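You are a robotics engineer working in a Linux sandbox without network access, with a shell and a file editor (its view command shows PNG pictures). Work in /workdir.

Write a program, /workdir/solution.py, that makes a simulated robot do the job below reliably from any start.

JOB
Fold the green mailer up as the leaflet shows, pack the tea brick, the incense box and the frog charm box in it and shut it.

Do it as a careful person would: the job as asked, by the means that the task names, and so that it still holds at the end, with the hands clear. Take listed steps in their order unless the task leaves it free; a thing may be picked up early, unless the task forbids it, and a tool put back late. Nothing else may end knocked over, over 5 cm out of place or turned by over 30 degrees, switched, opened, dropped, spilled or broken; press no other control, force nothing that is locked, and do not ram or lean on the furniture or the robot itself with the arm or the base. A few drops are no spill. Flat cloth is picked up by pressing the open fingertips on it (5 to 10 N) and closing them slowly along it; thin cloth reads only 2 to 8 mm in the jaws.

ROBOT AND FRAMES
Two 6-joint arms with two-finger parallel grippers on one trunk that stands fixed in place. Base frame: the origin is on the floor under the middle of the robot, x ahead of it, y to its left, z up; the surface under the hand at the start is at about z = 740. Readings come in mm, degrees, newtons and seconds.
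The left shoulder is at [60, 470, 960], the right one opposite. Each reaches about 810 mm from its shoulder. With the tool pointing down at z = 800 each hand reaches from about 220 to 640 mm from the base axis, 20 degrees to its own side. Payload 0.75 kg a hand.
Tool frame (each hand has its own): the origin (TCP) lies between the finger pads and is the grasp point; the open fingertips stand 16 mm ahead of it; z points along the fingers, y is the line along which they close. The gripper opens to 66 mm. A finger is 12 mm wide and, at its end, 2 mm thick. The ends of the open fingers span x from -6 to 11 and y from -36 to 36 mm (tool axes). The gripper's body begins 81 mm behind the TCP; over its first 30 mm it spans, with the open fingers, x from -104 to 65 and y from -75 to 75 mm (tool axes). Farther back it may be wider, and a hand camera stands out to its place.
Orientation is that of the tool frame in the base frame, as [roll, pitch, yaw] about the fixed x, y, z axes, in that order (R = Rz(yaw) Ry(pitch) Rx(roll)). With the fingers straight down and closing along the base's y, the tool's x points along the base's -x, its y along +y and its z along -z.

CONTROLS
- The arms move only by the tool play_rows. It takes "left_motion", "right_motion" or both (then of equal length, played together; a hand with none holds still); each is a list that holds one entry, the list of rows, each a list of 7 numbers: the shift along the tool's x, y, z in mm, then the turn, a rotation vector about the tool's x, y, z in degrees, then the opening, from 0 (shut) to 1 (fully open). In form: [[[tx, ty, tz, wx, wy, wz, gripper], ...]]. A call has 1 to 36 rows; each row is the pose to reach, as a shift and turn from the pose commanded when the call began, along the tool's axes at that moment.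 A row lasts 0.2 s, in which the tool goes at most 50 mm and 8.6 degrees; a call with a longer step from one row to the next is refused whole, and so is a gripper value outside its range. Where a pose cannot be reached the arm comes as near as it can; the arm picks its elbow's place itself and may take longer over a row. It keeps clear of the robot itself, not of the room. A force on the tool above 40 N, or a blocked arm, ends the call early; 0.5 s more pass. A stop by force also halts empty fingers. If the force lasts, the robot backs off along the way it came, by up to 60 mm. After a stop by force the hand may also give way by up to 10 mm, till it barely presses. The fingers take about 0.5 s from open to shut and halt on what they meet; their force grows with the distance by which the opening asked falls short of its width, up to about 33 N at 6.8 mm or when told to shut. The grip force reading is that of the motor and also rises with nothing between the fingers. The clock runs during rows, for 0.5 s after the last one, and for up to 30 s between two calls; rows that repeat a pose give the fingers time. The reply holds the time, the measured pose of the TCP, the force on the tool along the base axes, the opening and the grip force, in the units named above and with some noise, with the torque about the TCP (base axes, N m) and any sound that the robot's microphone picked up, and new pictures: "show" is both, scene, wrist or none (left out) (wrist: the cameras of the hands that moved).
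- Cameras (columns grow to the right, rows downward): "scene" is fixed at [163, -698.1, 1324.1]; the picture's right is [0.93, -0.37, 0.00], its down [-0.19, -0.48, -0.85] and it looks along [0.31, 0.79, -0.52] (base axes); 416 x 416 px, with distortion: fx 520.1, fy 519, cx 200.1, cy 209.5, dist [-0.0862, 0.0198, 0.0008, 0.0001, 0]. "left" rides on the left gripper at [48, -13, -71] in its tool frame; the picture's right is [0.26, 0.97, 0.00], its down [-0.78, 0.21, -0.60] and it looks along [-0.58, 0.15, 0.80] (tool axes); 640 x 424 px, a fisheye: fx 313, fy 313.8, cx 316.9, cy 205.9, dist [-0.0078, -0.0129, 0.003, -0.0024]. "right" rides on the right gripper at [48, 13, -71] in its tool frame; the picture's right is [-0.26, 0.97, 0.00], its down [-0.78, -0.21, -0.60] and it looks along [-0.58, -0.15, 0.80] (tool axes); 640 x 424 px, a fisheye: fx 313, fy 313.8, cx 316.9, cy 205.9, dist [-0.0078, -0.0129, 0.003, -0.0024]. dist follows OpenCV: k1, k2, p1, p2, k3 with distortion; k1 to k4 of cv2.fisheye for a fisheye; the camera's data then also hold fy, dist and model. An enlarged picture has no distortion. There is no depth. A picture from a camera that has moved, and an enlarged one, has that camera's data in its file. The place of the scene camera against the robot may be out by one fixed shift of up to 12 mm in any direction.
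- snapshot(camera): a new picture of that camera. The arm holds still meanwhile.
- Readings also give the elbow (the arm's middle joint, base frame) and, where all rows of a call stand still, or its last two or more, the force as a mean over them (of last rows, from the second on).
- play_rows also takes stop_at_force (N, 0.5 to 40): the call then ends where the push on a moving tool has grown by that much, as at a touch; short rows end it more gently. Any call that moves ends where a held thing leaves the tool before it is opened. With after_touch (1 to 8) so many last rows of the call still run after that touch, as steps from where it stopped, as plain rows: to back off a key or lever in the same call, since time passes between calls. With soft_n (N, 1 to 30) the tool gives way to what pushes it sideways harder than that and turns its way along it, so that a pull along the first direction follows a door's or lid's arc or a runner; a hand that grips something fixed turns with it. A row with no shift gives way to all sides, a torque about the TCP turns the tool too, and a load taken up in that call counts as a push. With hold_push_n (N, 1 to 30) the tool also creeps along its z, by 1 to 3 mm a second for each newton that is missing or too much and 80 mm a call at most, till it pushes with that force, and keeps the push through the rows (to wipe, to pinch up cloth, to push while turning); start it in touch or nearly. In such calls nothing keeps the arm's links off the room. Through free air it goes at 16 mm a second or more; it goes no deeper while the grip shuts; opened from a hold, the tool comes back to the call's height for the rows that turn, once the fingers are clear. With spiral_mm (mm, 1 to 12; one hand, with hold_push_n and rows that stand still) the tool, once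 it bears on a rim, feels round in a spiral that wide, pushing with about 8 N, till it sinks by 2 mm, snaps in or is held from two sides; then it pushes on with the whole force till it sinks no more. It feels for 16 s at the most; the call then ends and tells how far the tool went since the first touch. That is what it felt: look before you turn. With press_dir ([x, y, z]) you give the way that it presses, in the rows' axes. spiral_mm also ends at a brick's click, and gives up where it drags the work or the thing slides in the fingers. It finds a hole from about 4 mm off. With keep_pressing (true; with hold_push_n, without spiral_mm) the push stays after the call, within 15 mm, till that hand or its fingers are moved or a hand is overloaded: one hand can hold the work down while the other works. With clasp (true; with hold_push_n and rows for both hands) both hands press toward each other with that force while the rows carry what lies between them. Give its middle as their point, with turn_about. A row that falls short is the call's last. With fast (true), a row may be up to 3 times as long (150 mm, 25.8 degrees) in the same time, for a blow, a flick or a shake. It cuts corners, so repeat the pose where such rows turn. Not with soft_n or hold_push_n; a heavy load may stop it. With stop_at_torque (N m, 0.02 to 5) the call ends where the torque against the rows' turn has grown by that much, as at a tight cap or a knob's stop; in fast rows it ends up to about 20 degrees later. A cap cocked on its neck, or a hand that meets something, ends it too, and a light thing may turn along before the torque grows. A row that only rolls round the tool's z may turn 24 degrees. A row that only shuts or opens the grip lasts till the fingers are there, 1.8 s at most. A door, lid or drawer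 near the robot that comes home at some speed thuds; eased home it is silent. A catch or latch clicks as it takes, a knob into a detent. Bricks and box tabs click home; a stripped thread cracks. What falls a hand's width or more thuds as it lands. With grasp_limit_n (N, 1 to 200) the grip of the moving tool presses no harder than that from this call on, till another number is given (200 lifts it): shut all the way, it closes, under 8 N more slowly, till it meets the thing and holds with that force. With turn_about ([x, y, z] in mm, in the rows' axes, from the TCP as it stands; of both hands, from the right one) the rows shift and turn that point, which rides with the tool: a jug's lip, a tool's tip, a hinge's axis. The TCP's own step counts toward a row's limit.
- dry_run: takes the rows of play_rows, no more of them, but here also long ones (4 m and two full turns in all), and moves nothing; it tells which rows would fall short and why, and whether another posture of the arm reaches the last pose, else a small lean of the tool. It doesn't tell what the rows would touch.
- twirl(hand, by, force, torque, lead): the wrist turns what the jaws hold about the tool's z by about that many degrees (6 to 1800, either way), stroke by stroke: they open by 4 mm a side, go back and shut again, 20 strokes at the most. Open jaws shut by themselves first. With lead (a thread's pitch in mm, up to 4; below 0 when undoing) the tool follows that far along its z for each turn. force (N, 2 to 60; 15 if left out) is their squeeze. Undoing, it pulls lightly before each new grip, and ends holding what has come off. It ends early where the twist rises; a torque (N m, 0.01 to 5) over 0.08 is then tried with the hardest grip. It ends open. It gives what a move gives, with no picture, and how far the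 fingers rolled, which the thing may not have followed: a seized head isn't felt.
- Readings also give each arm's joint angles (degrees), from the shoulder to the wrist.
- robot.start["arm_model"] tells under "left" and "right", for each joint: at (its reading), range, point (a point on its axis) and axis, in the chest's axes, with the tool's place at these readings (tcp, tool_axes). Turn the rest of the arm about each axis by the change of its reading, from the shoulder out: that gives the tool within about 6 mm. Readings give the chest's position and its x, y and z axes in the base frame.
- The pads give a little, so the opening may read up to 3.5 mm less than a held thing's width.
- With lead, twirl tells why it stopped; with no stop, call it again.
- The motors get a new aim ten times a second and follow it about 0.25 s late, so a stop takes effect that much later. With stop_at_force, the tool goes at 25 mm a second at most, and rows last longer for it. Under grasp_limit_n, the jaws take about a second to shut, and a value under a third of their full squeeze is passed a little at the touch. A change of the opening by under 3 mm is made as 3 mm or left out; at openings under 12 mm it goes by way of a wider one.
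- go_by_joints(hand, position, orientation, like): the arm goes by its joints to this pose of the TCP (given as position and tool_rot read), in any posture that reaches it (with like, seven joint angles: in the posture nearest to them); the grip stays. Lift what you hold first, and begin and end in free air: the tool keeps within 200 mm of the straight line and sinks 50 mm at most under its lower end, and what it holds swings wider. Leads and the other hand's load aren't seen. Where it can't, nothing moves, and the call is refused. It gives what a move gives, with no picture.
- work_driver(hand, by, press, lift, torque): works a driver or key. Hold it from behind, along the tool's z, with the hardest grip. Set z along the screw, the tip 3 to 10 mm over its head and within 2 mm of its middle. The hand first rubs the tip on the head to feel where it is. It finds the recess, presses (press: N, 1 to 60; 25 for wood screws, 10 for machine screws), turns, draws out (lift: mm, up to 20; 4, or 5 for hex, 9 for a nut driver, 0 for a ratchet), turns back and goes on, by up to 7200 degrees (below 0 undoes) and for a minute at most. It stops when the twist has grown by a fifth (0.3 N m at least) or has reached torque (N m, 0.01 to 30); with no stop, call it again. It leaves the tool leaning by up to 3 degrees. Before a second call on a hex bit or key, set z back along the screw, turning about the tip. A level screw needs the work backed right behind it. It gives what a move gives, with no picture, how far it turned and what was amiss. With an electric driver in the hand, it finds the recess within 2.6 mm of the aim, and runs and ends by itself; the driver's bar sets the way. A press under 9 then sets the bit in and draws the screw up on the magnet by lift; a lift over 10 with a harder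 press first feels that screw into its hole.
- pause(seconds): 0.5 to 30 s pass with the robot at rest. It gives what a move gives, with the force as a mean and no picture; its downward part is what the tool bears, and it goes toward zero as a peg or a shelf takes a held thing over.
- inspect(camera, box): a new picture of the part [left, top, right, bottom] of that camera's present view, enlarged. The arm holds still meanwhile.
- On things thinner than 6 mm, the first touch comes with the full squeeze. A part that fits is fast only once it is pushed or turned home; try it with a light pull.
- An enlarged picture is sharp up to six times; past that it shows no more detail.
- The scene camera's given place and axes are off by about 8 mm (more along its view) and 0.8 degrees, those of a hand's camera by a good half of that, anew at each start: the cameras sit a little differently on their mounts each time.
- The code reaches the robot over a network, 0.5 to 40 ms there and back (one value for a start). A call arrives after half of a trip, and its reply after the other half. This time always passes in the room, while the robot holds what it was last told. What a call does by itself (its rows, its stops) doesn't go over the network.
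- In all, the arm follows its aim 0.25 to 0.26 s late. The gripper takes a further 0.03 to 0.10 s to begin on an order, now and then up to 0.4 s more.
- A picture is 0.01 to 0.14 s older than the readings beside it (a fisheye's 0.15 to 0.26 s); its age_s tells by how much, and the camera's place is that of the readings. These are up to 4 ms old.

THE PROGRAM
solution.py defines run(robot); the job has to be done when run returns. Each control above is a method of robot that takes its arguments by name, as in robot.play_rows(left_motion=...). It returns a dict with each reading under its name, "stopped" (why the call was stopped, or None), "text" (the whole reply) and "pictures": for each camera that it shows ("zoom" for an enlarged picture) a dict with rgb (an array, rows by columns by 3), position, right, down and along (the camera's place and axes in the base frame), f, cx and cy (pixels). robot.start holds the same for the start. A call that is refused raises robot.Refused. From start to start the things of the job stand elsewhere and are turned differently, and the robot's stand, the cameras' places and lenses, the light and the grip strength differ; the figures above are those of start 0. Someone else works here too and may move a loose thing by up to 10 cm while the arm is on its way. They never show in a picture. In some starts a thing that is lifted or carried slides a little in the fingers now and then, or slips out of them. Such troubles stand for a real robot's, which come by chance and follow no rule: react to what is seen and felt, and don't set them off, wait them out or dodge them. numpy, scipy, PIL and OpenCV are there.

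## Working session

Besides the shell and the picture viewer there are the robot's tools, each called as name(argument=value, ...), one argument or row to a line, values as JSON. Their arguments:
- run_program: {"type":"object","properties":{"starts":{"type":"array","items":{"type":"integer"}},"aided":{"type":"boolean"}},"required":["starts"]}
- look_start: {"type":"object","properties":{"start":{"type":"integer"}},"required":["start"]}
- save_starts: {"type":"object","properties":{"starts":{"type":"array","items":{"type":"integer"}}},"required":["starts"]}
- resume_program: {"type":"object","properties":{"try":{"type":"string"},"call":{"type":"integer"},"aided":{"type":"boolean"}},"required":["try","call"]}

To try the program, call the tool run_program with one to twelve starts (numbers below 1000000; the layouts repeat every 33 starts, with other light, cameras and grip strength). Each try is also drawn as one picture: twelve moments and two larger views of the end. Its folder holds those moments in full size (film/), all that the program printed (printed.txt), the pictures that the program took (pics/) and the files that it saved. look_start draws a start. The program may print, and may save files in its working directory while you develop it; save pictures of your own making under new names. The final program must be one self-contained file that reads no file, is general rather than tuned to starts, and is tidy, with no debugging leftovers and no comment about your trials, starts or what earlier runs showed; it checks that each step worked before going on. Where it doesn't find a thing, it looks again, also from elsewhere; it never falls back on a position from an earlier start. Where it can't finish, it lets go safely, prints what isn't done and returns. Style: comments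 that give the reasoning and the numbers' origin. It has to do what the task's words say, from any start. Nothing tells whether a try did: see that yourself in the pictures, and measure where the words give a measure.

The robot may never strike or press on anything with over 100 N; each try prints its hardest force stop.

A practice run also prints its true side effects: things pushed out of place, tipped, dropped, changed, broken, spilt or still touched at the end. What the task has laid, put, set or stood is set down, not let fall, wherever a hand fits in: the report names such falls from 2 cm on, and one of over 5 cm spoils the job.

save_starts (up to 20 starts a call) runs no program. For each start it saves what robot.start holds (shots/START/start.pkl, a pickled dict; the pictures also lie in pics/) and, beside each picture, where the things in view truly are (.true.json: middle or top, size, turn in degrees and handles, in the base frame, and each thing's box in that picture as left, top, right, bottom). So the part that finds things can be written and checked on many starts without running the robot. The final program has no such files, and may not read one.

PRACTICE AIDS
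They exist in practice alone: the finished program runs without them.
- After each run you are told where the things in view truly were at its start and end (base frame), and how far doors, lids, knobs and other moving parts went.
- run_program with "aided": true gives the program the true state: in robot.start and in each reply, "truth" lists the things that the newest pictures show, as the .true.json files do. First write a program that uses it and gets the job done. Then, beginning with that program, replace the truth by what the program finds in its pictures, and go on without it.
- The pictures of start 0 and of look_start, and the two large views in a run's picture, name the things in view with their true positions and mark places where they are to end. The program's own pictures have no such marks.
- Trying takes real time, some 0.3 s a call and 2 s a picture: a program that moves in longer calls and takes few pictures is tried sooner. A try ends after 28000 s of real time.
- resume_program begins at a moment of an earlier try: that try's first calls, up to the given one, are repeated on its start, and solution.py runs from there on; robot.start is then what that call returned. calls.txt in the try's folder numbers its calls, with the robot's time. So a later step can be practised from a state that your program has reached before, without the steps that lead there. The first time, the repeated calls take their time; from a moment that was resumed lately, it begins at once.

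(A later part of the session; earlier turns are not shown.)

View /workdir/tmp/s.png

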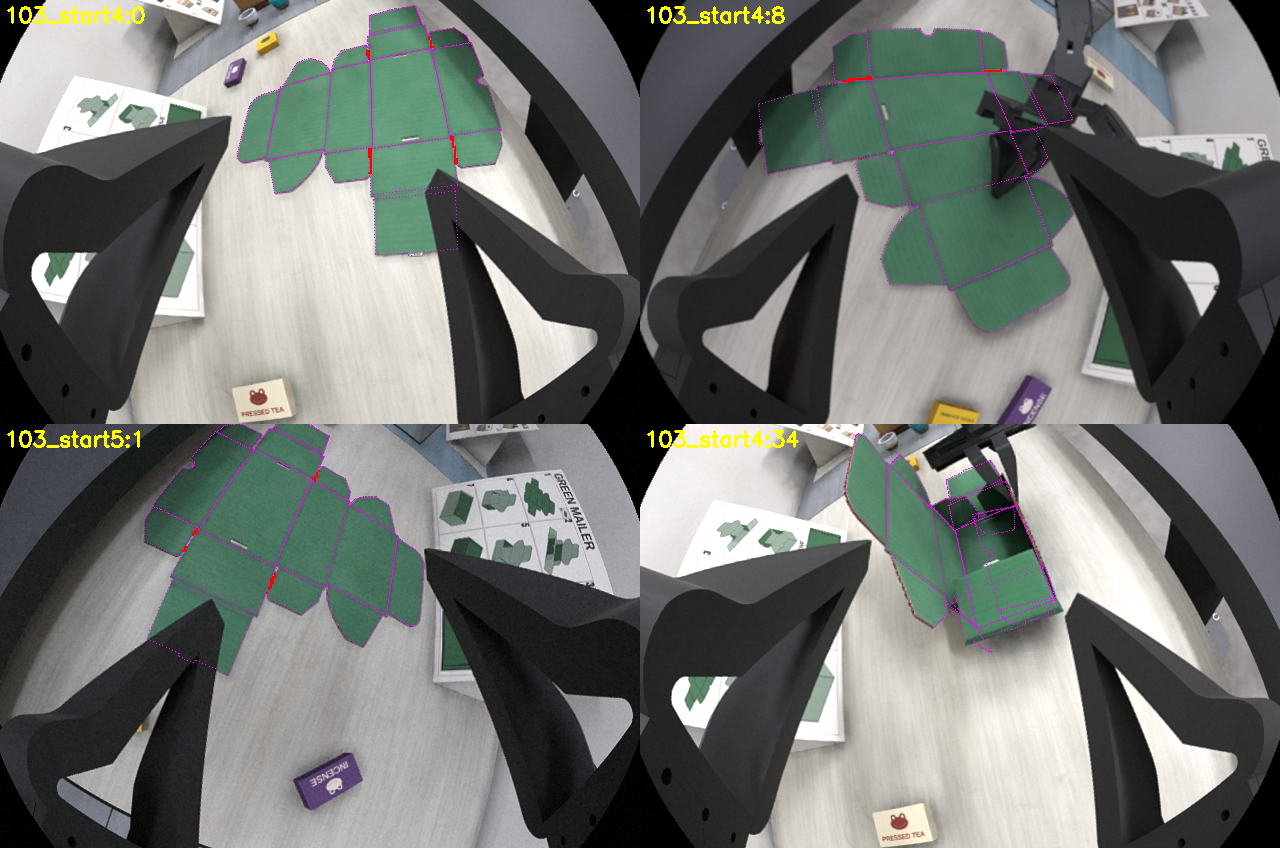

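```bash
cd /workdir && python3 - <<'EOF'
p='src/d_see.py'; s=open(p).read()
s=s.replace("""        return 4 * np.sum((cv2.erode(mask, np.ones((5, 5))) > 0) & (votes < -.5) | (cv2.dilate(mask, np.ones((5, 5))) == 0) & card)
""","""        wrong = (cv2.erode(mask, np.ones((3, 3))) > 0) & (votes < -.5) | (cv2.dilate(mask, np.ones((3, 3))) == 0) & card
        return 4 * int(cv2.morphologyEx(np.uint8(wrong), cv2.MORPH_OPEN, np.ones((3, 3))).sum())
""")
i=s.index("def search_mailer("); j=s.index("def fit_mailer(")
s=s[:i]+'''def search_mailer(mailer, ranges, merit):
    """The mailer of most merit, found by changing one thing at a time: each crease through its range, alone or with
    the next one bent back by as much, and then the place."""
    def tried(best, changes):
        options = [best[1].changed(change) for change in changes]
        return max([best, *((merit(option), option) for option in options)], key=lambda option: option[0])

    best = merit(mailer), mailer
    for _ in range(3):
        before = best[0]
        for name, (low, high) in ranges.items():
            folds, angles = best[1].folds, np.arange(low, high, 5.)
            best = tried(best, [{name: a} for a in angles] + [
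                {name: a, other: np.clip(folds[other] + folds[name] - a, *ranges[other])}
                for a in angles for other in FURTHER_CREASES.get(name, ()) if other in ranges])
        for step in (24, 12, 6, 3):
            was = None
            while was is not best:
                was, best = best, tried(best, ({key: best[1].value(key) + way * step * unit} for way in (1, -1)
                                               for key, unit in (('x', 1), ('y', 1), ('yaw', .4))))
        if best[0] < before + 100:
            break
    return best[1]


'''+s[j:]
i=s.index("def track_mailer(")
s=s[:i]+'''def track_mailer(pictures, guesses):
    """The mailer in the pictures, and its misfit with them. A step has left it near one of the guesses, most likely
    the first. Only if none of that fits are the creases searched that they all agree on, and those not far."""
    worked = {name: fold_range(name) for name in CREASES if len({guess.folds[name] for guess in guesses}) > 1}
    others = {name: np.clip(guesses[0].folds[name] + vec(-45, 45), *fold_range(name)) for name in CREASES}

    def surprise(mailer, guess):
        off = {name: abs(mailer.folds[name] - guess.folds[name]) for name in CREASES}
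        return 60 * (guess is not guesses[0]) + norm(mailer.origin - guess.origin) + sum(
            min(3 * angle, 90) if name in worked else min(8 * angle, 200) for name, angle in off.items())

    def merit(mailer):
        return sum(Sight(picture, mailer).agreement() for picture in pictures) - min(surprise(mailer, guess) for guess in guesses)

    starts = guesses
    for ranges in (worked, {**others, **worked}):
        mailer = max((search_mailer(start, ranges, merit) for start in starts), key=merit)
        mailer = fit_mailer(pictures, mailer, {name: 12 if name in worked or mailer.folds[name] != guesses[0].folds[name] else 3
                                               for name in CREASES})
        misfit, starts = max(Sight(picture, mailer).misfit() for picture in pictures), [mailer]
        if misfit < 80:
            break
    return mailer, misfit
'''
open(p,'w').write(s)
p='src/c_card.py'; s=open(p).read()
s=s.replace("""CREASES = list(PANELS)[1:]  # each is named after the panel that it carries
""","""CREASES = list(PANELS)[1:]  # each is named after the panel that it carries
FURTHER_CREASES = {'back': ['lid'], 'lid': ['tuck'], **{('side', s): [('top', s), ('inner', s)] for s in (1, -1)},
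                   **{('top', s): [('inner', s)] for s in (1, -1)}}  # the parallel ones that each carries
""")
open(p,'w').write(s)
p='dev/evm.py'; s=open(p).read()
s=s.replace("t=time.time(); new,mis=track_mailer(pics,exp,est.changed({k:exp.value(k) for k in('x','y','yaw')}))","""G=[exp,est] if any(exp.value(k)!=est.value(k) for k in ['x','y','yaw',*CREASES]) else [exp]; sd=o['side']
        SP=exp.changed({('side',sd):50,('top',sd):50,('inner',sd):60})
        if 'raising the side' in o['stage'] and exp.folds['side',sd]>80:
            if exp.folds['top',sd]==78: G.append(SP)
            elif exp.folds['top',sd]!=90: G.insert(0,SP)
        t=time.time(); new,mis=track_mailer(pics,G)""")
open(p,'w').write(s)
EOF
R=$(ls tmp/ds_103*.pkl | sed 's/tmp.ds_//;s/.pkl//'); time dev/par.sh dev/evm.py $R && python3 dev/evs.py $R | cut -c1-170
```

```text
103_start0 pose mean -0.7 0.7 0.5 sd 0.4 0.8 0.2 max 1.6 2.3 0.9 -0.6 1.1/-0.6 0.4 cpu 0.6 misfit>60: 0 0
   11 183 raising the back w 1 v 1 mis 0 d -0.7 1.3 0.7 BE-=-17+18 
   32 408 raising the side w 1 v 1 mis 0 d -0.5 0.6 0.7 I+=98-126 
   34 437 raising the side w -1 v 1 mis 0 d -1.2 0.0 0.5 I+=85-65 
   40 519 raising the side w -1 v 1 mis 0 d -0.9 1.0 0.3 I-=99-105 
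   41 539 raising the side w -1 v 2 mis 0 d -0.6 0.4 0.7 I-=95-118 
   54 736 folding the wings  -1 v 1 mis 0 d -0.1 2.1 0.8 lid=21-18 tuck=57+7 W+=122-29 tilt
103_start14 pose mean 0.7 -0.5 -0.4 sd 0.5 0.8 0.2 max 3.0 2.2 1.1 0.7 0.0/0.9 -1.0 cpu 0.6 misfit>60: 0 36
   35 451 raising the side w 1 v 1 mis 0 d 0.8 -0.4 -0.4 I+=98-69 
   36 471 raising the side w 1 v 2 mis 36 d 0.8 -1.1 -0.3 S+=90-30 
   41 521 raising the side w -1 v 2 mis 0 d 1.1 -0.3 -0.1 S-=33-7 I-=29+9 
   44 574 raising the side w -1 v 2 mis 0 d 1.6 -0.6 -0.5 I-=87-40 
   54 793 folding the tuck f 1 v 2 mis 0 d 1.0 -0.6 -0.3 S+=90-14 
   57 818 folding the wings  -1 v 1 mis 0 d 3.0 1.4 -1.1 lid=18-15 W+=119-27 tilt
103_start17 pose mean -0.4 0.5 0.0 sd 0.5 0.6 0.2 max 1.3 2.0 0.4 -0.6 1.0/0.1 0.2 cpu 0.6 misfit>60: 0 0
   32 397 raising the side w 1 v 1 mis 0 d -1.1 0.5 0.1 I+=95-151 
   33 417 raising the side w 1 v 2 mis 0 d -1.2 0.5 -0.1 FE+=89-7 
   34 423 raising the side w -1 v 1 mis 0 d 0.1 -0.1 0.0 BE+=89-7 
   40 494 raising the side w -1 v 1 mis 0 d -0.1 0.3 -0.0 I-=97+12 
   41 513 raising the side w -1 v 2 mis 0 d -0.6 0.3 0.1 I-=86-24 
   54 680 folding the wings  -1 v 1 mis 0 d 0.9 1.3 -0.4 W+=114-21 
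103_start21 pose mean 0.1 -1.5 -0.4 sd 0.5 0.8 0.2 max 1.5 3.0 0.8 0.6 -0.6/-0.1 -2.1 cpu 0.6 misfit>60: 0 0
   12 193 raising the back w -1 v 1 mis 0 d -0.4 -1.9 -0.5 BE+=-16+17 
   16 238 raising the front  -1 v 1 mis 0 d -1.2 -3.0 -0.8 
   33 420 raising the side w 1 v 1 mis 0 d 0.9 -0.7 -0.3 I+=98+8 
   34 440 raising the side w 1 v 2 mis 0 d -0.1 -2.0 -0.4 BE+=89-7 I+=86-13 
   42 536 raising the side w -1 v 2 mis 0 d -0.5 -1.6 -0.3 FE-=89-6 
   55 721 folding the wings  -1 v 1 mis 0 d 0.7 -1.4 -0.7 W+=117-25 
103_start27 pose mean 0.4 -0.1 -0.2 sd 0.4 0.7 0.1 max 1.4 2.1 0.7 0.3 0.4/0.5 -0.8 cpu 0.6 misfit>60: 0 36
   11 169 raising the back w 1 v 1 mis 0 d 0.7 1.0 -0.3 BE-=-16+15 
   33 391 raising the side w 1 v 1 mis 0 d -0.1 -0.6 -0.2 I+=95+8 
   42 517 raising the side w -1 v 2 mis 0 d 0.4 -0.4 -0.2 FE-=89-6 
   45 567 making room 1 1 v 1 mis 0 d 0.9 -0.1 -0.0 BE-=89-8 
   56 687 folding the wings  -1 v 1 mis 0 d 0.3 -0.6 -0.2 W+=118-24 
103_start29 pose mean -0.4 0.3 -0.1 sd 0.6 0.6 0.2 max 1.6 1.6 0.6 -0.9 0.5/0.2 0.2 cpu 0.6 misfit>60: 0 36
   36 452 raising the side w 1 v 1 mis 0 d -1.3 0.2 -0.1 I+=99-121 
   37 470 raising the side w 1 v 2 mis 0 d -0.6 -0.3 -0.1 S+=90-28 
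   38 479 raising the side w -1 v 1 mis 0 d 0.1 0.0 -0.3 I+=85-73 
   44 548 raising the side w -1 v 1 mis 0 d 1.0 1.3 -0.3 I-=97+12 
   45 569 raising the side w -1 v 2 mis 36 d 0.0 0.1 -0.0 I-=89-10 
   50 674 making room 1 1 v 2 mis 0 d -0.4 0.3 0.0 S+=90-9 
   59 756 folding the wings  -1 v 1 mis 0 d 0.1 0.9 -0.6 W+=116-22 
103_start4 pose mean 0.4 -0.4 -0.1 sd 0.4 0.8 0.2 max 1.3 4.0 0.4 0.5 -0.2/0.5 -0.6 cpu 0.6 misfit>60: 0 0
   11 168 raising the back w -1 v 1 mis 0 d -0.1 -0.3 -0.2 BE+=-15+16 
   34 417 raising the side w 1 v 1 mis 0 d -0.7 0.2 -0.3 I+=62-23 
   35 439 raising the side w 1 v 1 mis 0 d -0.2 -4.0 0.1 I+=95-131 
   36 460 raising the side w 1 v 2 mis 0 d 0.1 -0.8 -0.1 S+=90-28 
   37 468 raising the side w -1 v 1 mis 0 d 0.5 -1.3 -0.1 I+=85+7 
   44 563 raising the side w -1 v 2 mis 0 d 0.5 -0.5 -0.3 I-=84-15 
   46 616 making room -1 -1 v 1 mis 0 d 0.7 0.8 -0.1 S+=90-9 
   57 766 folding the wings  -1 v 1 mis 0 d 1.1 0.6 0.1 lid=19-16 W+=120-29 tilt
103_start5 pose mean 1.2 1.0 0.2 sd 0.4 0.8 0.1 max 2.2 2.6 0.5 1.5 1.6/1.0 0.5 cpu 0.6 misfit>60: 0 36
   13 213 raising the back w 1 v 1 mis 0 d 2.2 2.3 0.4 BE-=-14+15 
   34 426 raising the side w 1 v 1 mis 36 d 1.3 0.3 0.2 I+=98-120 
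   35 446 raising the side w 1 v 2 mis 0 d 1.1 0.8 0.1 S+=90-29 I+=90+6 
   42 528 raising the side w -1 v 1 mis 0 d 1.2 1.5 0.2 I-=98+11 
   56 723 folding the wings  -1 v 1 mis 0 d 1.9 1.8 0.2 lid=16-12 W+=113-19 tilt
   59 763 shutting the lid 1 1 v 2 mis 0 d 1.0 0.7 0.1 S+=90-13 
back -0.1±0.9/5 | lid -0.1±1.9/18 | back ear -0.2±2.6/18 | wing -0.1±2.7/29 | side -2.2±7.7/30 | front ear 0.1±3.3/16 | inner -13.1±28.8/151 | front 0.7±1.4/6 | tuck -0.3
real	2m35.739s
user	5m1.973s
sys	0m1.086s
```

```bash
cd /workdir && cat > dev/vi.py <<'EOF'
# vi.py use run... : the views of items
exec(open('/workdir/dev/ds.py').read())
ims=[]
for run in sys.argv[2:]:
    D=pickle.load(open(f'/workdir/tmp/ds_{run}.pkl','rb'))
    for i,o in enumerate(o for o in D['looks'] if o['use'][0]==sys.argv[1]):
        ims.append(label(o['views'][0][2]['rgb'],f"{run[4:]} {i} {o['use'][-1][:4]}"))
ims=ims[int(os.environ.get('A',0))::int(os.environ.get('S',1))][:int(os.environ.get('N',12))]
sheet(ims,3,500)
EOF
S=2 N=15 python3 dev/vi.py item 103_start4 103_start5 103_start21; cp tmp/s.png tmp/s1.png; S=1 N=12 python3 dev/vi.py items 103_start4 103_start14 103_start21
```

```text
(no output)
```

View /workdir/tmp/s1.png

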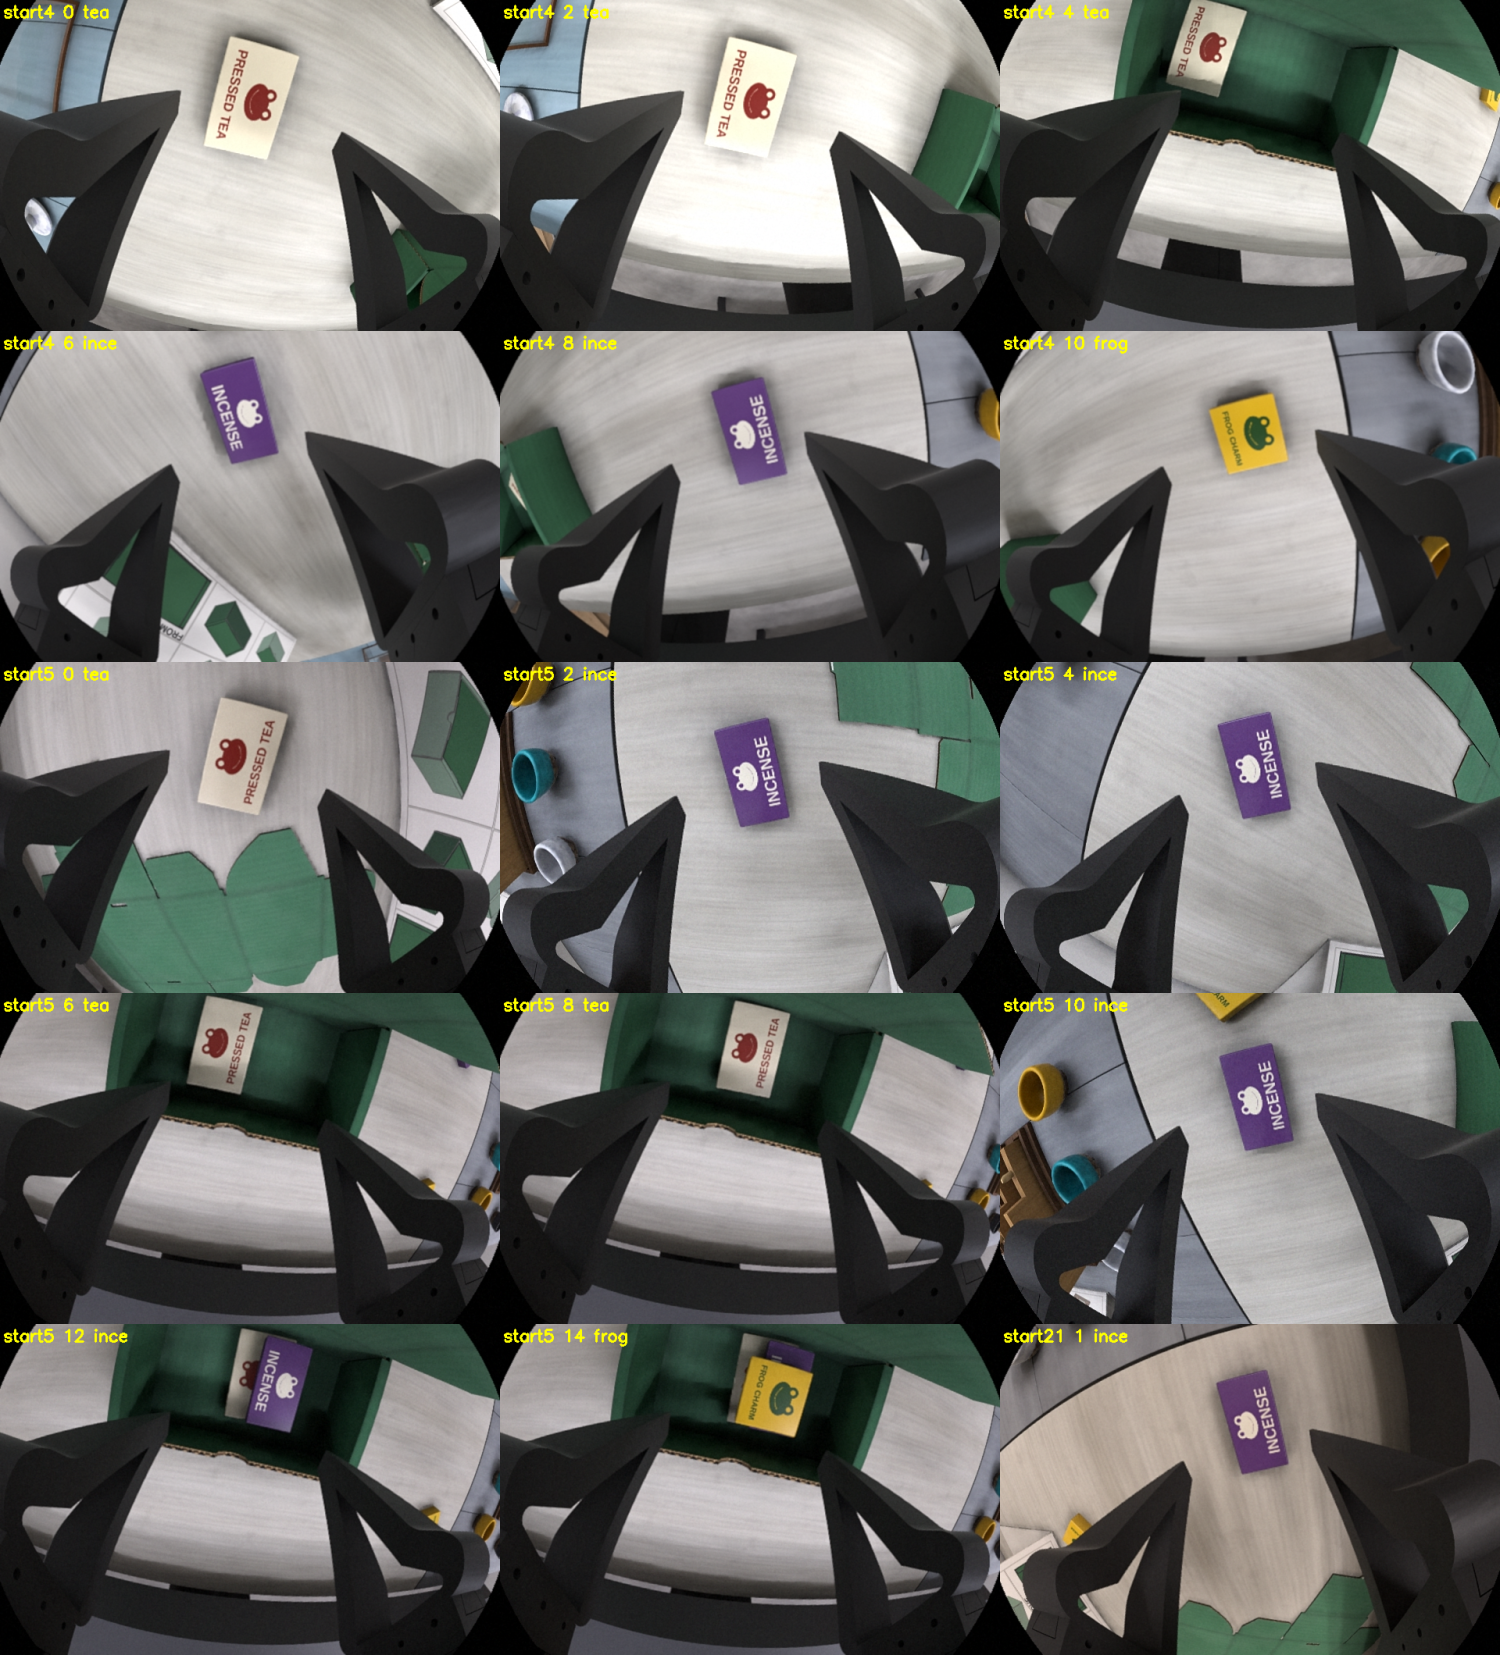

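View /workdir/tmp/s.png

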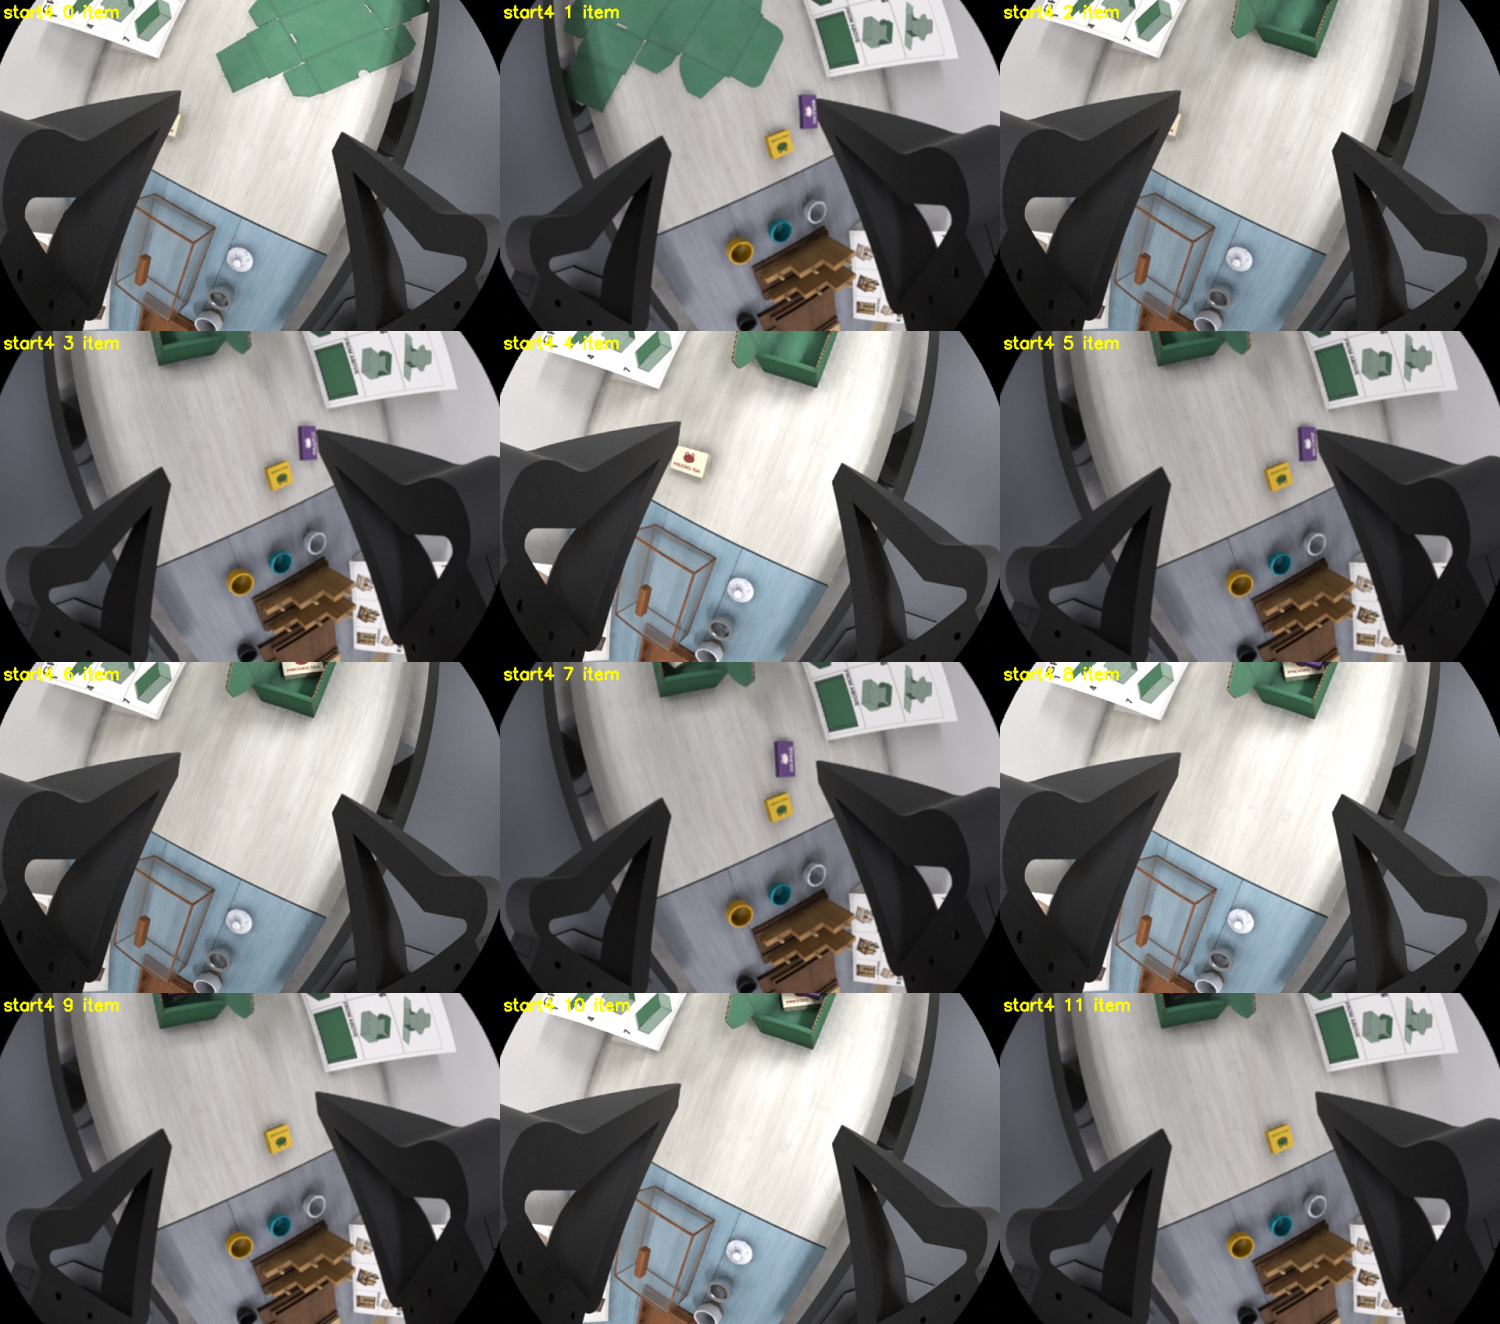

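```bash
cd /workdir && cat >> dev/ds.py <<'EOF'
def true_item(D,o,name):
    t=o['T'][name]; off=o['off']; xy=D['fixp'](rz(off[2])[:2,:2]@t['centre'][:2]+off[:2])
    return np.r_[xy,t['foot_top_z'][0]],t['yaw']+off[2]+D['dyaw'],t
EOF
cat > dev/rect.py <<'EOF'
exec(open('/workdir/dev/ds.py').read())
S=5; out={}
for run in sys.argv[1:]:
    b,D=load(run)
    for o in D['looks']:
        if o['use'][0]!='item': continue
        name=o['use'][1]; at,yaw,t=true_item(D,o,name)
        if at[2]>TABLE+1: continue
        (a,q,p),=restore(b,o); p=a.camera(p,q); item=[i for i in b.items if i.name==name][0]
        x,y=np.meshgrid(np.arange(-45,45,1/S),np.arange(30,-30,-1/S)); P=np.stack([x,y,0*x+item.size[2]],-1).reshape(-1,3)@rz(yaw).T+at
        px=project(p,P).reshape(*x.shape,2).astype(np.float32); out.setdefault(name,[]).append(cv2.remap(p['rgb'],px[...,0],px[...,1],cv2.INTER_CUBIC))
        if len(out[name])==1: print(name,t['size'] if 'size' in t else t)
ims=[]
for name,l in out.items():
    for im in l[:3]:
        im=im.copy()
        for k in range(0,450,50): im[::6,k+25]=(0,0,255)
        for k in range(0,300,50): im[k,::6]=(0,0,255)
        ims.append(im)
pickle.dump(out,open('/workdir/tmp/rect.pkl','wb')); sheet(ims,3,450)
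EOF
python3 dev/rect.py 103_start5 103_start21 103_start17
```

```text
tea brick [75.0, 46.0, 17.0]
incense box [70.0, 36.0, 16.0]
frog charm box [48.0, 44.0, 17.0]
```

View /workdir/tmp/s.png

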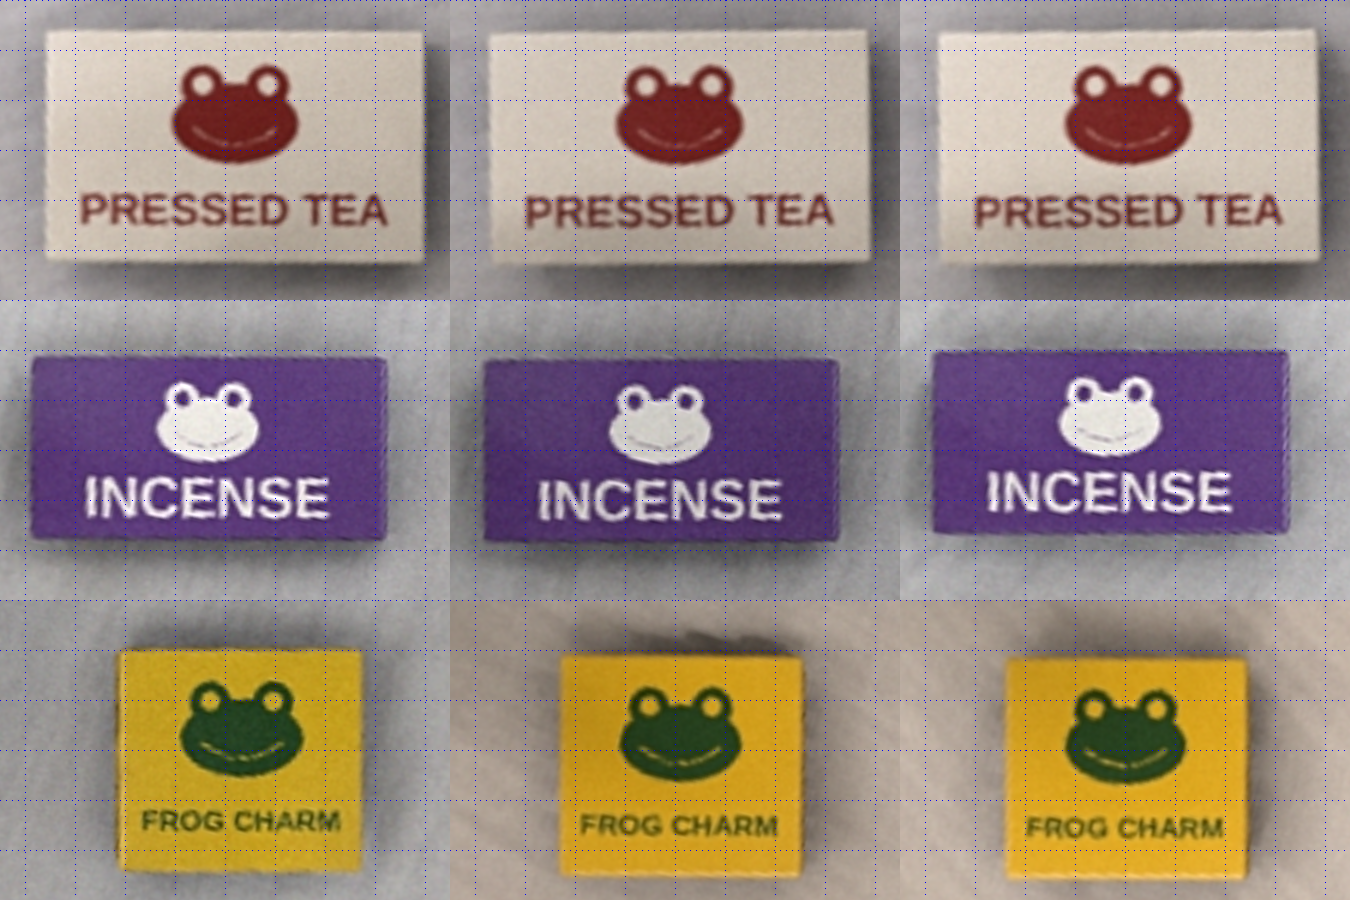

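```bash
cd /workdir && python3 - <<'EOF'
p='src/c_card.py'; s=open(p).read()
i=s.index("class Item:")
s=s[:i]+'''class Item:
    """One of the three small boxes. Its yaw is that of its long side; the jaws close across that."""

    def __init__(self, name, size, text, hue):
        self.name, self.size, self.text, self.hue = name, vec(*size), text, hue
        self.at, self.yaw = None, 0.  # the middle of its underside, in the base frame

    def cloud(self):
        half = self.size * (.5, .5, 0)
        return block_points(-half, self.size - half, 8) @ rz(self.yaw).T + self.at

    def look(self, x, y):
        """How much of its hue the top shows at these points. Each box bears the same frog's head, scaled to its
        width, over a line of text; only the tea brick has the hue in its print rather than around it."""
        length, width, _ = self.size
        u, v = np.abs(x) / width, y / width
        eye = np.hypot(u - .142, v - .27)
        ink = ((np.hypot(u / .277, (v - .107) / .18) < 1) | (eye < .092)) & (eye > .045)
        ink = ink + .5 * (np.abs(x) < self.text[0] / 2) * (np.abs(y + .278 * width) < self.text[1] / 2)
        return ink if self.hue == 'red' else (np.abs(x) < length / 2) * (np.abs(y) < width / 2) - ink


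# Name, size, the length and height of the text on top, and the colour by which it is found.
ITEMS = [('tea brick', (75, 46, 17), (61, 6.4), 'red'), ('incense box', (70, 36, 16), (48, 8), 'purple'),
         ('frog charm box', (48, 44, 17), (40, 4.2), 'yellow')]

'''
open(p,'w').write(s)
p='src/e_move.py'; s=open(p).read()
s=s.replace("[Item('tea brick', 75, 46, 17), Item('incense box', 70, 36, 16), Item('frog charm box', 48, 44, 17)]","[Item(*item) for item in ITEMS]"); open(p,'w').write(s)
p='src/i_pack.py'; s=open(p).read()
s=s.replace("Item(item.name, *item.size)","copy.copy(item)"); open(p,'w').write(s)
p='src/a_math.py'; s=open(p).read()
s=s.replace("import contextlib\n","import copy\n"); open(p,'w').write(s)
p='src/d_see.py'; s=open(p).read()
s+='''

def hue_layer(picture, hue):
    """From 0 to 1, how much each pixel has of the hue. Ratios of colours hold in shadow too."""
    red, green, blue = np.moveaxis(np.log(picture['colour']), 2, 0)
    amount, none, full = {'red': (np.minimum(red - green, red - blue) - np.maximum(green - blue - .3, 0), .2, .8),
                          'purple': (np.minimum(blue - green, 2 * (red - green)), .12, .45),
                          'yellow': (np.minimum(red - blue, green - blue) - 2 * np.maximum(green - red - .1, 0), .45, 1)}[hue]
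    return np.clip((amount - none) / (full - none), 0, 1)


def find_item(picture, item, around, reach):
    """The best match of the item's top with the picture, coarse to fine, within `reach` of a point on the surface that
    it lies on. Gives its worth (1 is perfect, 0 no better than bare table), place and yaw."""
    layer, at, yaw = hue_layer(picture, item.hue), vec(*around), 0
    for cell, reach, turns in ((3, reach, range(0, 360, 12)), (1, 6, range(-8, 9, 2)), (.5, 1.5, np.arange(-1.5, 2, .5))):
        half, shift = int(50 / cell), int(reach / cell)
        x, y = cell * np.mgrid[-half - shift:half + shift + 1, -half - shift:half + shift + 1]
        pixels = project(picture, at + np.c_[x.ravel(), y.ravel(), np.full(x.size, item.size[2])])
        seen, best = cv2.GaussianBlur(sample(layer, pixels.reshape(*x.shape, 2), 0), (0, 0), max(1.5 / cell, .8)), (-1e9,)
        x, y = (grid[shift:-shift, shift:-shift] for grid in (x, y))
        for angle in yaw + vec(*turns):
            u, v = x * cos(angle) + y * sin(angle), y * cos(angle) - x * sin(angle)
            look = cv2.GaussianBlur(np.float32(item.look(u, v)), (0, 0), max(1.5 / cell, .8))
            counted = np.float32((np.abs(u) < item.size[0] / 2 + 6) & (np.abs(v) < item.size[1] / 2 + 6))
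            worth = 2 * cv2.matchTemplate(seen, look, cv2.TM_CCORR) - cv2.matchTemplate(seen ** 2, counted, cv2.TM_CCORR)
            _, top, _, (column, row) = cv2.minMaxLoc(worth / np.vdot(look, look))
            best = max(best, (top, row - shift, column - shift, angle))
        at, yaw = at + cell * vec(*best[1:3], 0), best[3]
    return best[0], at, yaw
'''
open(p,'w').write(s)
EOF
grep -n contextlib src/*.py | head -3
cat > dev/evi.py <<'EOF'
# evi.py run... : items in the logged views
exec(open('/workdir/dev/ds.py').read())
cv2.setNumThreads(1)
for run in sys.argv[1:]:
    b,D=load(run); res=[]
    looks=[dict(use=('survey',),views=[v],T=D['T0'],off=D['looks'][0]['off'],n=k) for k,v in enumerate(D['survey']) if k%10>7]+[o for o in D['looks'] if o['use'][0]!='mailer']
    for j,o in enumerate(looks):
        k,q,p=o['views'][0]; p=b.arms[k].camera(developed(p),q)
        for item in b.items:
            if o['use'][0]=='item' and o['use'][1]!=item.name: continue
            at,yaw,t=true_item(D,o,item.name); t0=time.time()
            w,a,y=find_item(p,item,*((at+(20,-15,0),130) if o['use'][0]=='item' else ((450,200*k,TABLE),270)))
            res.append(dict(j=j,n=o['n'],use=o['use'][0],name=item.name,w=w,d=(a-at)[:2],dy=wrap(y-yaw),z=at[2]-TABLE,at=a,yaw=y,true=at,tyaw=yaw,tilt=t['tilt'],age=o['n']-t['n'] if o['use'][0]!='survey' else 0,cpu=time.time()-t0,view=o['views'][0] if 0 else None,arm=k))
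    pickle.dump(res,open(f'/workdir/tmp/ei_{run}.pkl','wb'))
EOF
cat > dev/eis.py <<'EOF'
import pickle,sys,numpy as np,glob
R=[dict(r,run=f[16:-4]) for f in sorted(glob.glob('/workdir/tmp/ei_*.pkl')) for r in pickle.load(open(f,'rb'))]
P=lambda v,f='%.2f':' '.join(f%x for x in np.percentile(v,[0,5,50,95,100])) if len(v) else '-'
for name in('tea','inc','fro'):
    for use,inside in(('item',0),('item',1),('items',0),('survey',0)):
        L=[r for r in R if r['name'][:3]==name and r['use']==use and (r['z']>1)==inside]; ok=[r for r in L if np.hypot(*r['d'])<12]; bad=[r for r in L if np.hypot(*r['d'])>=12]
        good=[r for r in ok if r['w']>.6]
        print(name,use,inside,'n',len(ok),'w',P([r['w'] for r in ok]),'| d',P([np.hypot(*r['d']) for r in good],'%.1f'),'| yaw',P([abs(r['dy']) for r in good],'%.0f'),'| bad',len(bad),P([r['w'] for r in bad]))
print('cpu',P([r['cpu'] for r in R]))
for r in sorted([r for r in R if np.hypot(*r['d'])>=12 or abs(r['dy'])>12],key=lambda r:-r['w'])[:int(sys.argv[1])]: print(r['run'],r['j'],r['use'],r['name'][:3],'w %.2f'%r['w'],r['at'].round(),r['true'].round(),'dy %.0f'%r['dy'],'age',r['age'])
EOF
R=$(ls tmp/ds_103*.pkl tmp/ds_087*.pkl| sed 's/tmp.ds_//;s/.pkl//'); time dev/par.sh dev/evi.py $R; python3 dev/eis.py 12
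```

```text
tea item 0 n 48 w 0.78 0.79 0.84 0.91 0.92 | d 0.0 0.5 1.5 4.3 5.4 | yaw 0 0 1 4 5 | bad 0 -
tea item 1 n 34 w 0.69 0.74 0.80 0.87 0.89 | d 0.0 0.0 1.1 2.3 11.5 | yaw 0 0 2 7 169 | bad 0 -
tea items 0 n 28 w 0.36 0.55 0.63 0.71 0.72 | d 0.3 0.5 2.1 3.8 10.3 | yaw 0 1 3 25 167 | bad 50 0.00 0.00 0.01 0.19 0.28
tea survey 0 n 38 w 0.22 0.54 0.66 0.77 0.81 | d 0.1 0.3 2.0 5.3 7.5 | yaw 0 0 3 11 170 | bad 42 0.00 0.00 0.00 0.12 0.24
inc item 0 n 51 w 0.86 0.87 0.97 0.99 0.99 | d 0.0 0.7 2.2 5.0 6.0 | yaw 0 0 0 1 1 | bad 0 -
inc item 1 n 24 w 0.42 0.43 0.78 0.95 0.95 | d 0.0 0.3 1.4 2.6 3.4 | yaw 0 0 1 2 2 | bad 0 -
inc items 0 n 40 w 0.16 0.44 0.85 0.92 0.97 | d 0.0 1.1 3.5 7.7 7.8 | yaw 0 0 0 180 180 | bad 44 0.00 0.00 0.00 0.00 0.01
inc survey 0 n 39 w 0.74 0.78 0.88 0.97 0.97 | d 0.6 0.7 2.7 7.8 8.4 | yaw 0 0 0 176 180 | bad 41 0.00 0.00 0.00 0.02 0.25
fro item 0 n 32 w 0.92 0.95 0.96 0.97 0.98 | d 0.5 0.5 2.1 5.4 5.7 | yaw 0 0 0 1 2 | bad 0 -
fro item 1 n 10 w 0.85 0.85 0.96 0.97 0.97 | d 0.5 0.5 0.7 2.0 2.5 | yaw 0 0 1 99 179 | bad 0 -
fro items 0 n 46 w 0.83 0.85 0.90 0.93 0.94 | d 0.6 2.1 3.6 5.8 5.9 | yaw 0 0 0 2 90 | bad 70 0.00 0.00 0.00 0.80 0.81
fro survey 0 n 34 w 0.44 0.53 0.89 0.94 0.95 | d 0.6 1.0 2.7 5.2 6.2 | yaw 0 0 1 3 90 | bad 46 0.00 0.00 0.00 0.64 0.80
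cpu 0.05 0.05 0.07 0.08 0.09
087_start8 3 survey fro w 0.90 [ 527. -182.  740.] [ 528. -180.  740.] dy -90 age 0
087_start8 9 items fro w 0.89 [ 558. -290.  740.] [ 559. -290.  740.] dy -90 age 0
103_start4 7 items inc w 0.87 [ 582. -304.  740.] [ 590. -306.  740.] dy 178 age 0
103_start4 2 survey inc w 0.85 [ 582. -304.  740.] [ 590. -306.  740.] dy 180 age 0
103_start0 26 item fro w 0.85 [410.  -4. 743.] [410.  -5. 743.] dy -179 age 0
087_start4 5 items inc w 0.85 [ 582. -304.  740.] [ 590. -306.  740.] dy 180 age 0
103_start4 9 items inc w 0.85 [ 583. -304.  740.] [ 590. -306.  740.] dy -180 age 0
103_start4 17 items inc w 0.84 [ 540. -260.  740.] [ 546. -262.  740.] dy 180 age 0
087_start4 2 survey inc w 0.84 [ 583. -304.  740.] [ 590. -306.  740.] dy -179 age 0
103_start4 5 items inc w 0.84 [ 582. -304.  740.] [ 590. -306.  740.] dy 180 age 0
087_start10 9 items fro w 0.81 [ 363. -406.  740.] [ 285. -270.  740.] dy 80 age 0
087_start10 11 items fro w 0.81 [ 363. -406.  740.] [ 285. -270.  740.] dy 80 age 0
real	0m39.732s
user	1m12.227s
sys	0m5.068s
```

```bash
cd /workdir && python3 - <<'EOF'
p='src/d_see.py'; s=open(p).read()
old=s[s.index("            counted = np.float32((np.abs(u)"):s.index("            best = max(best, (top, row - shift")]
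new='''            # The frog's head counts most: it tells the box from other things of its colour.
            weight = np.float32((np.abs(u) < length / 2 + 6) & (np.abs(v) < width / 2 + 6))
            weight[np.hypot(u / .22, (v - .107 * width) / .13) < width] = 5
            worth = 2 * cv2.matchTemplate(seen, weight * look, cv2.TM_CCORR) - cv2.matchTemplate(seen ** 2, weight, cv2.TM_CCORR)
            _, top, _, (column, row) = cv2.minMaxLoc(worth / np.vdot(weight * look, look))
'''
s=s.replace(old,new).replace("    layer, at, yaw = hue_layer(picture, item.hue), vec(*around), 0\n","    layer, at, yaw, (length, width, height) = hue_layer(picture, item.hue), vec(*around), 0, item.size\n").replace("np.full(x.size, item.size[2])","np.full(x.size, height)")
open(p,'w').write(s)
EOF
R=$(ls tmp/ds_*.pkl| sed 's/tmp.ds_//;s/.pkl//'); time dev/par.sh dev/evi.py $R; python3 dev/eis.py 12
python3 - <<'EOF'
import pickle,glob,numpy as np
R=[dict(r,run=f[16:-4]) for f in sorted(glob.glob('/workdir/tmp/ei_*.pkl')) for r in pickle.load(open(f,'rb'))]
print([(r['run'],r['j'],r['name'][:3],round(r['w'],2),r['z']) for r in R if r['use']=='item' and (r['w']<.7 or abs(r['dy'])>8)])
print([(r['run'],r['j'],r['name'][:3],round(r['w'],2),r['at'].round()) for r in R if np.hypot(*r['d'])>12 and r['w']>.3][:8])
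EOF
```

```text
tea item 0 n 59 w 0.92 0.93 0.95 0.97 0.97 | d 0.0 0.5 1.5 5.0 11.0 | yaw 0 0 1 5 180 | bad 2 0.91 0.91 0.91 0.91 0.91
tea item 1 n 43 w 0.86 0.89 0.93 0.95 0.96 | d 0.0 0.0 1.1 8.5 11.7 | yaw 0 0 2 175 178 | bad 0 -
tea items 0 n 35 w 0.56 0.65 0.82 0.87 0.88 | d 0.3 0.5 3.0 10.3 10.6 | yaw 0 1 4 177 177 | bad 65 0.00 0.00 0.01 0.29 0.82
tea survey 0 n 53 w 0.34 0.67 0.85 0.92 0.94 | d 0.1 0.5 2.2 10.1 10.9 | yaw 0 0 3 175 180 | bad 59 0.00 0.00 0.00 0.25 0.27
inc item 0 n 66 w 0.86 0.88 0.97 0.99 0.99 | d 0.0 0.7 2.6 4.7 6.0 | yaw 0 0 0 1 1 | bad 0 -
inc item 1 n 27 w 0.42 0.43 0.89 0.95 0.95 | d 0.0 0.0 1.4 2.5 3.4 | yaw 0 0 1 2 3 | bad 0 -
inc items 0 n 51 w 0.15 0.45 0.87 0.92 0.97 | d 0.0 1.1 3.5 7.7 8.5 | yaw 0 0 0 180 180 | bad 55 0.00 0.00 0.00 0.00 0.01
inc survey 0 n 55 w 0.74 0.79 0.88 0.97 0.97 | d 0.5 0.7 2.7 7.8 8.4 | yaw 0 0 0 177 180 | bad 57 0.00 0.00 0.00 0.02 0.25
fro item 0 n 45 w 0.92 0.95 0.96 0.97 0.98 | d 0.5 0.7 2.1 5.2 5.7 | yaw 0 0 1 1 2 | bad 0 -
fro item 1 n 13 w 0.77 0.81 0.96 0.97 0.97 | d 0.5 0.5 0.7 2.5 2.5 | yaw 0 0 1 73 179 | bad 0 -
fro items 0 n 56 w 0.72 0.76 0.85 0.91 0.93 | d 1.1 1.1 2.8 4.9 5.2 | yaw 0 0 1 3 3 | bad 94 0.00 0.00 0.00 0.78 0.79
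fro survey 0 n 48 w 0.44 0.51 0.84 0.94 0.95 | d 0.3 0.5 2.3 4.9 5.8 | yaw 0 0 1 3 180 | bad 64 0.00 0.00 0.00 0.19 0.78
cpu 0.05 0.05 0.07 0.08 0.09
088_start25 5 item tea w 0.92 [302. 329. 740.] [291. 330. 740.] dy 180 age 0
088_start31 12 item tea w 0.91 [301. 325. 740.] [288. 323. 740.] dy 180 age 0
088_start31 5 item tea w 0.91 [301. 325. 740.] [288. 323. 740.] dy 180 age 0
088_start8 13 item tea w 0.91 [403.   6. 743.] [404.  15. 743.] dy -178 age 0
088_start8 14 item tea w 0.90 [407.  28. 743.] [408.  36. 743.] dy -175 age 0
103_start27 0 survey tea w 0.89 [568. 200. 740.] [573. 208. 740.] dy 178 age 0
088_start31 15 item tea w 0.88 [413. -16. 743.] [406.  -9. 743.] dy -177 age 0
088_start31 1 survey tea w 0.87 [408. 340. 740.] [405. 330. 740.] dy -175 age 0
103_start17 10 items tea w 0.87 [522. 245. 740.] [528. 251. 740.] dy 177 age 0
087_start31 1 survey tea w 0.87 [409. 340. 740.] [405. 330. 740.] dy -175 age 0
103_start4 7 items inc w 0.86 [ 582. -304.  740.] [ 590. -306.  740.] dy 178 age 0
103_start21 1 survey tea w 0.86 [532. 269. 740.] [535. 278. 740.] dy -180 age 0
[('087_start10', 14, 'tea', 0.86, np.float64(3.0)), ('087_start10', 17, 'inc', 0.51, np.float64(3.0)), ('087_start10', 18, 'inc', 0.51, np.float64(3.0)), ('087_start14', 24, 'inc', 0.44, np.float64(3.0)), ('087_start14', 25, 'inc', 0.43, np.float64(3.0)), ('087_start14', 26, 'inc', 0.43, np.float64(3.0)), ('087_start2', 16, 'inc', 0.43, np.float64(3.0)), ('087_start2', 17, 'inc', 0.42, np.float64(3.0)), ('087_start28', 4, 'tea', 0.93, np.float64(0.0)), ('087_start28', 23, 'inc', 0.5, np.float64(3.0)), ('087_start28', 24, 'inc', 0.5, np.float64(3.0)), ('087_start28', 25, 'inc', 0.48, np.float64(3.0)), ('088_start25', 5, 'tea', 0.92, np.float64(0.0)), ('088_start31', 5, 'tea', 0.91, np.float64(0.0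)), ('088_start31', 12, 'tea', 0.91, np.float64(0.0)), ('088_start31', 15, 'tea', 0.88, np.float64(3.0)), ('088_start8', 13, 'tea', 0.91, np.float64(3.0)), ('088_start8', 14, 'tea', 0.9, np.float64(3.0)), ('103_start0', 18, 'inc', 0.67, np.float64(3.0)), ('103_start0', 26, 'fro', 0.77, np.float64(3.0)), ('103_start14', 29, 'inc', 0.68, np.float64(20.0))]
[('087_start10', 9, 'fro', 0.79, array([ 363., -406.,  740.])), ('087_start10', 11, 'fro', 0.78, array([ 362., -406.,  740.])), ('087_start10', 21, 'inc', 0.44, array([426., -48., 740.])), ('087_start12', 11, 'fro', 0.77, array([ 324., -450.,  740.])), ('087_start25', 8, 'tea', 0.78, array([302., 334., 740.])), ('087_start28', 11, 'fro', 0.77, array([ 317., -448.,  740.])), ('087_start28', 13, 'fro', 0.78, array([ 317., -448.,  740.])), ('087_start5', 2, 'fro', 0.77, array([ 313., -452.,  740.]))]
real	0m52.641s
user	1m34.669s
sys	0m5.640s
```

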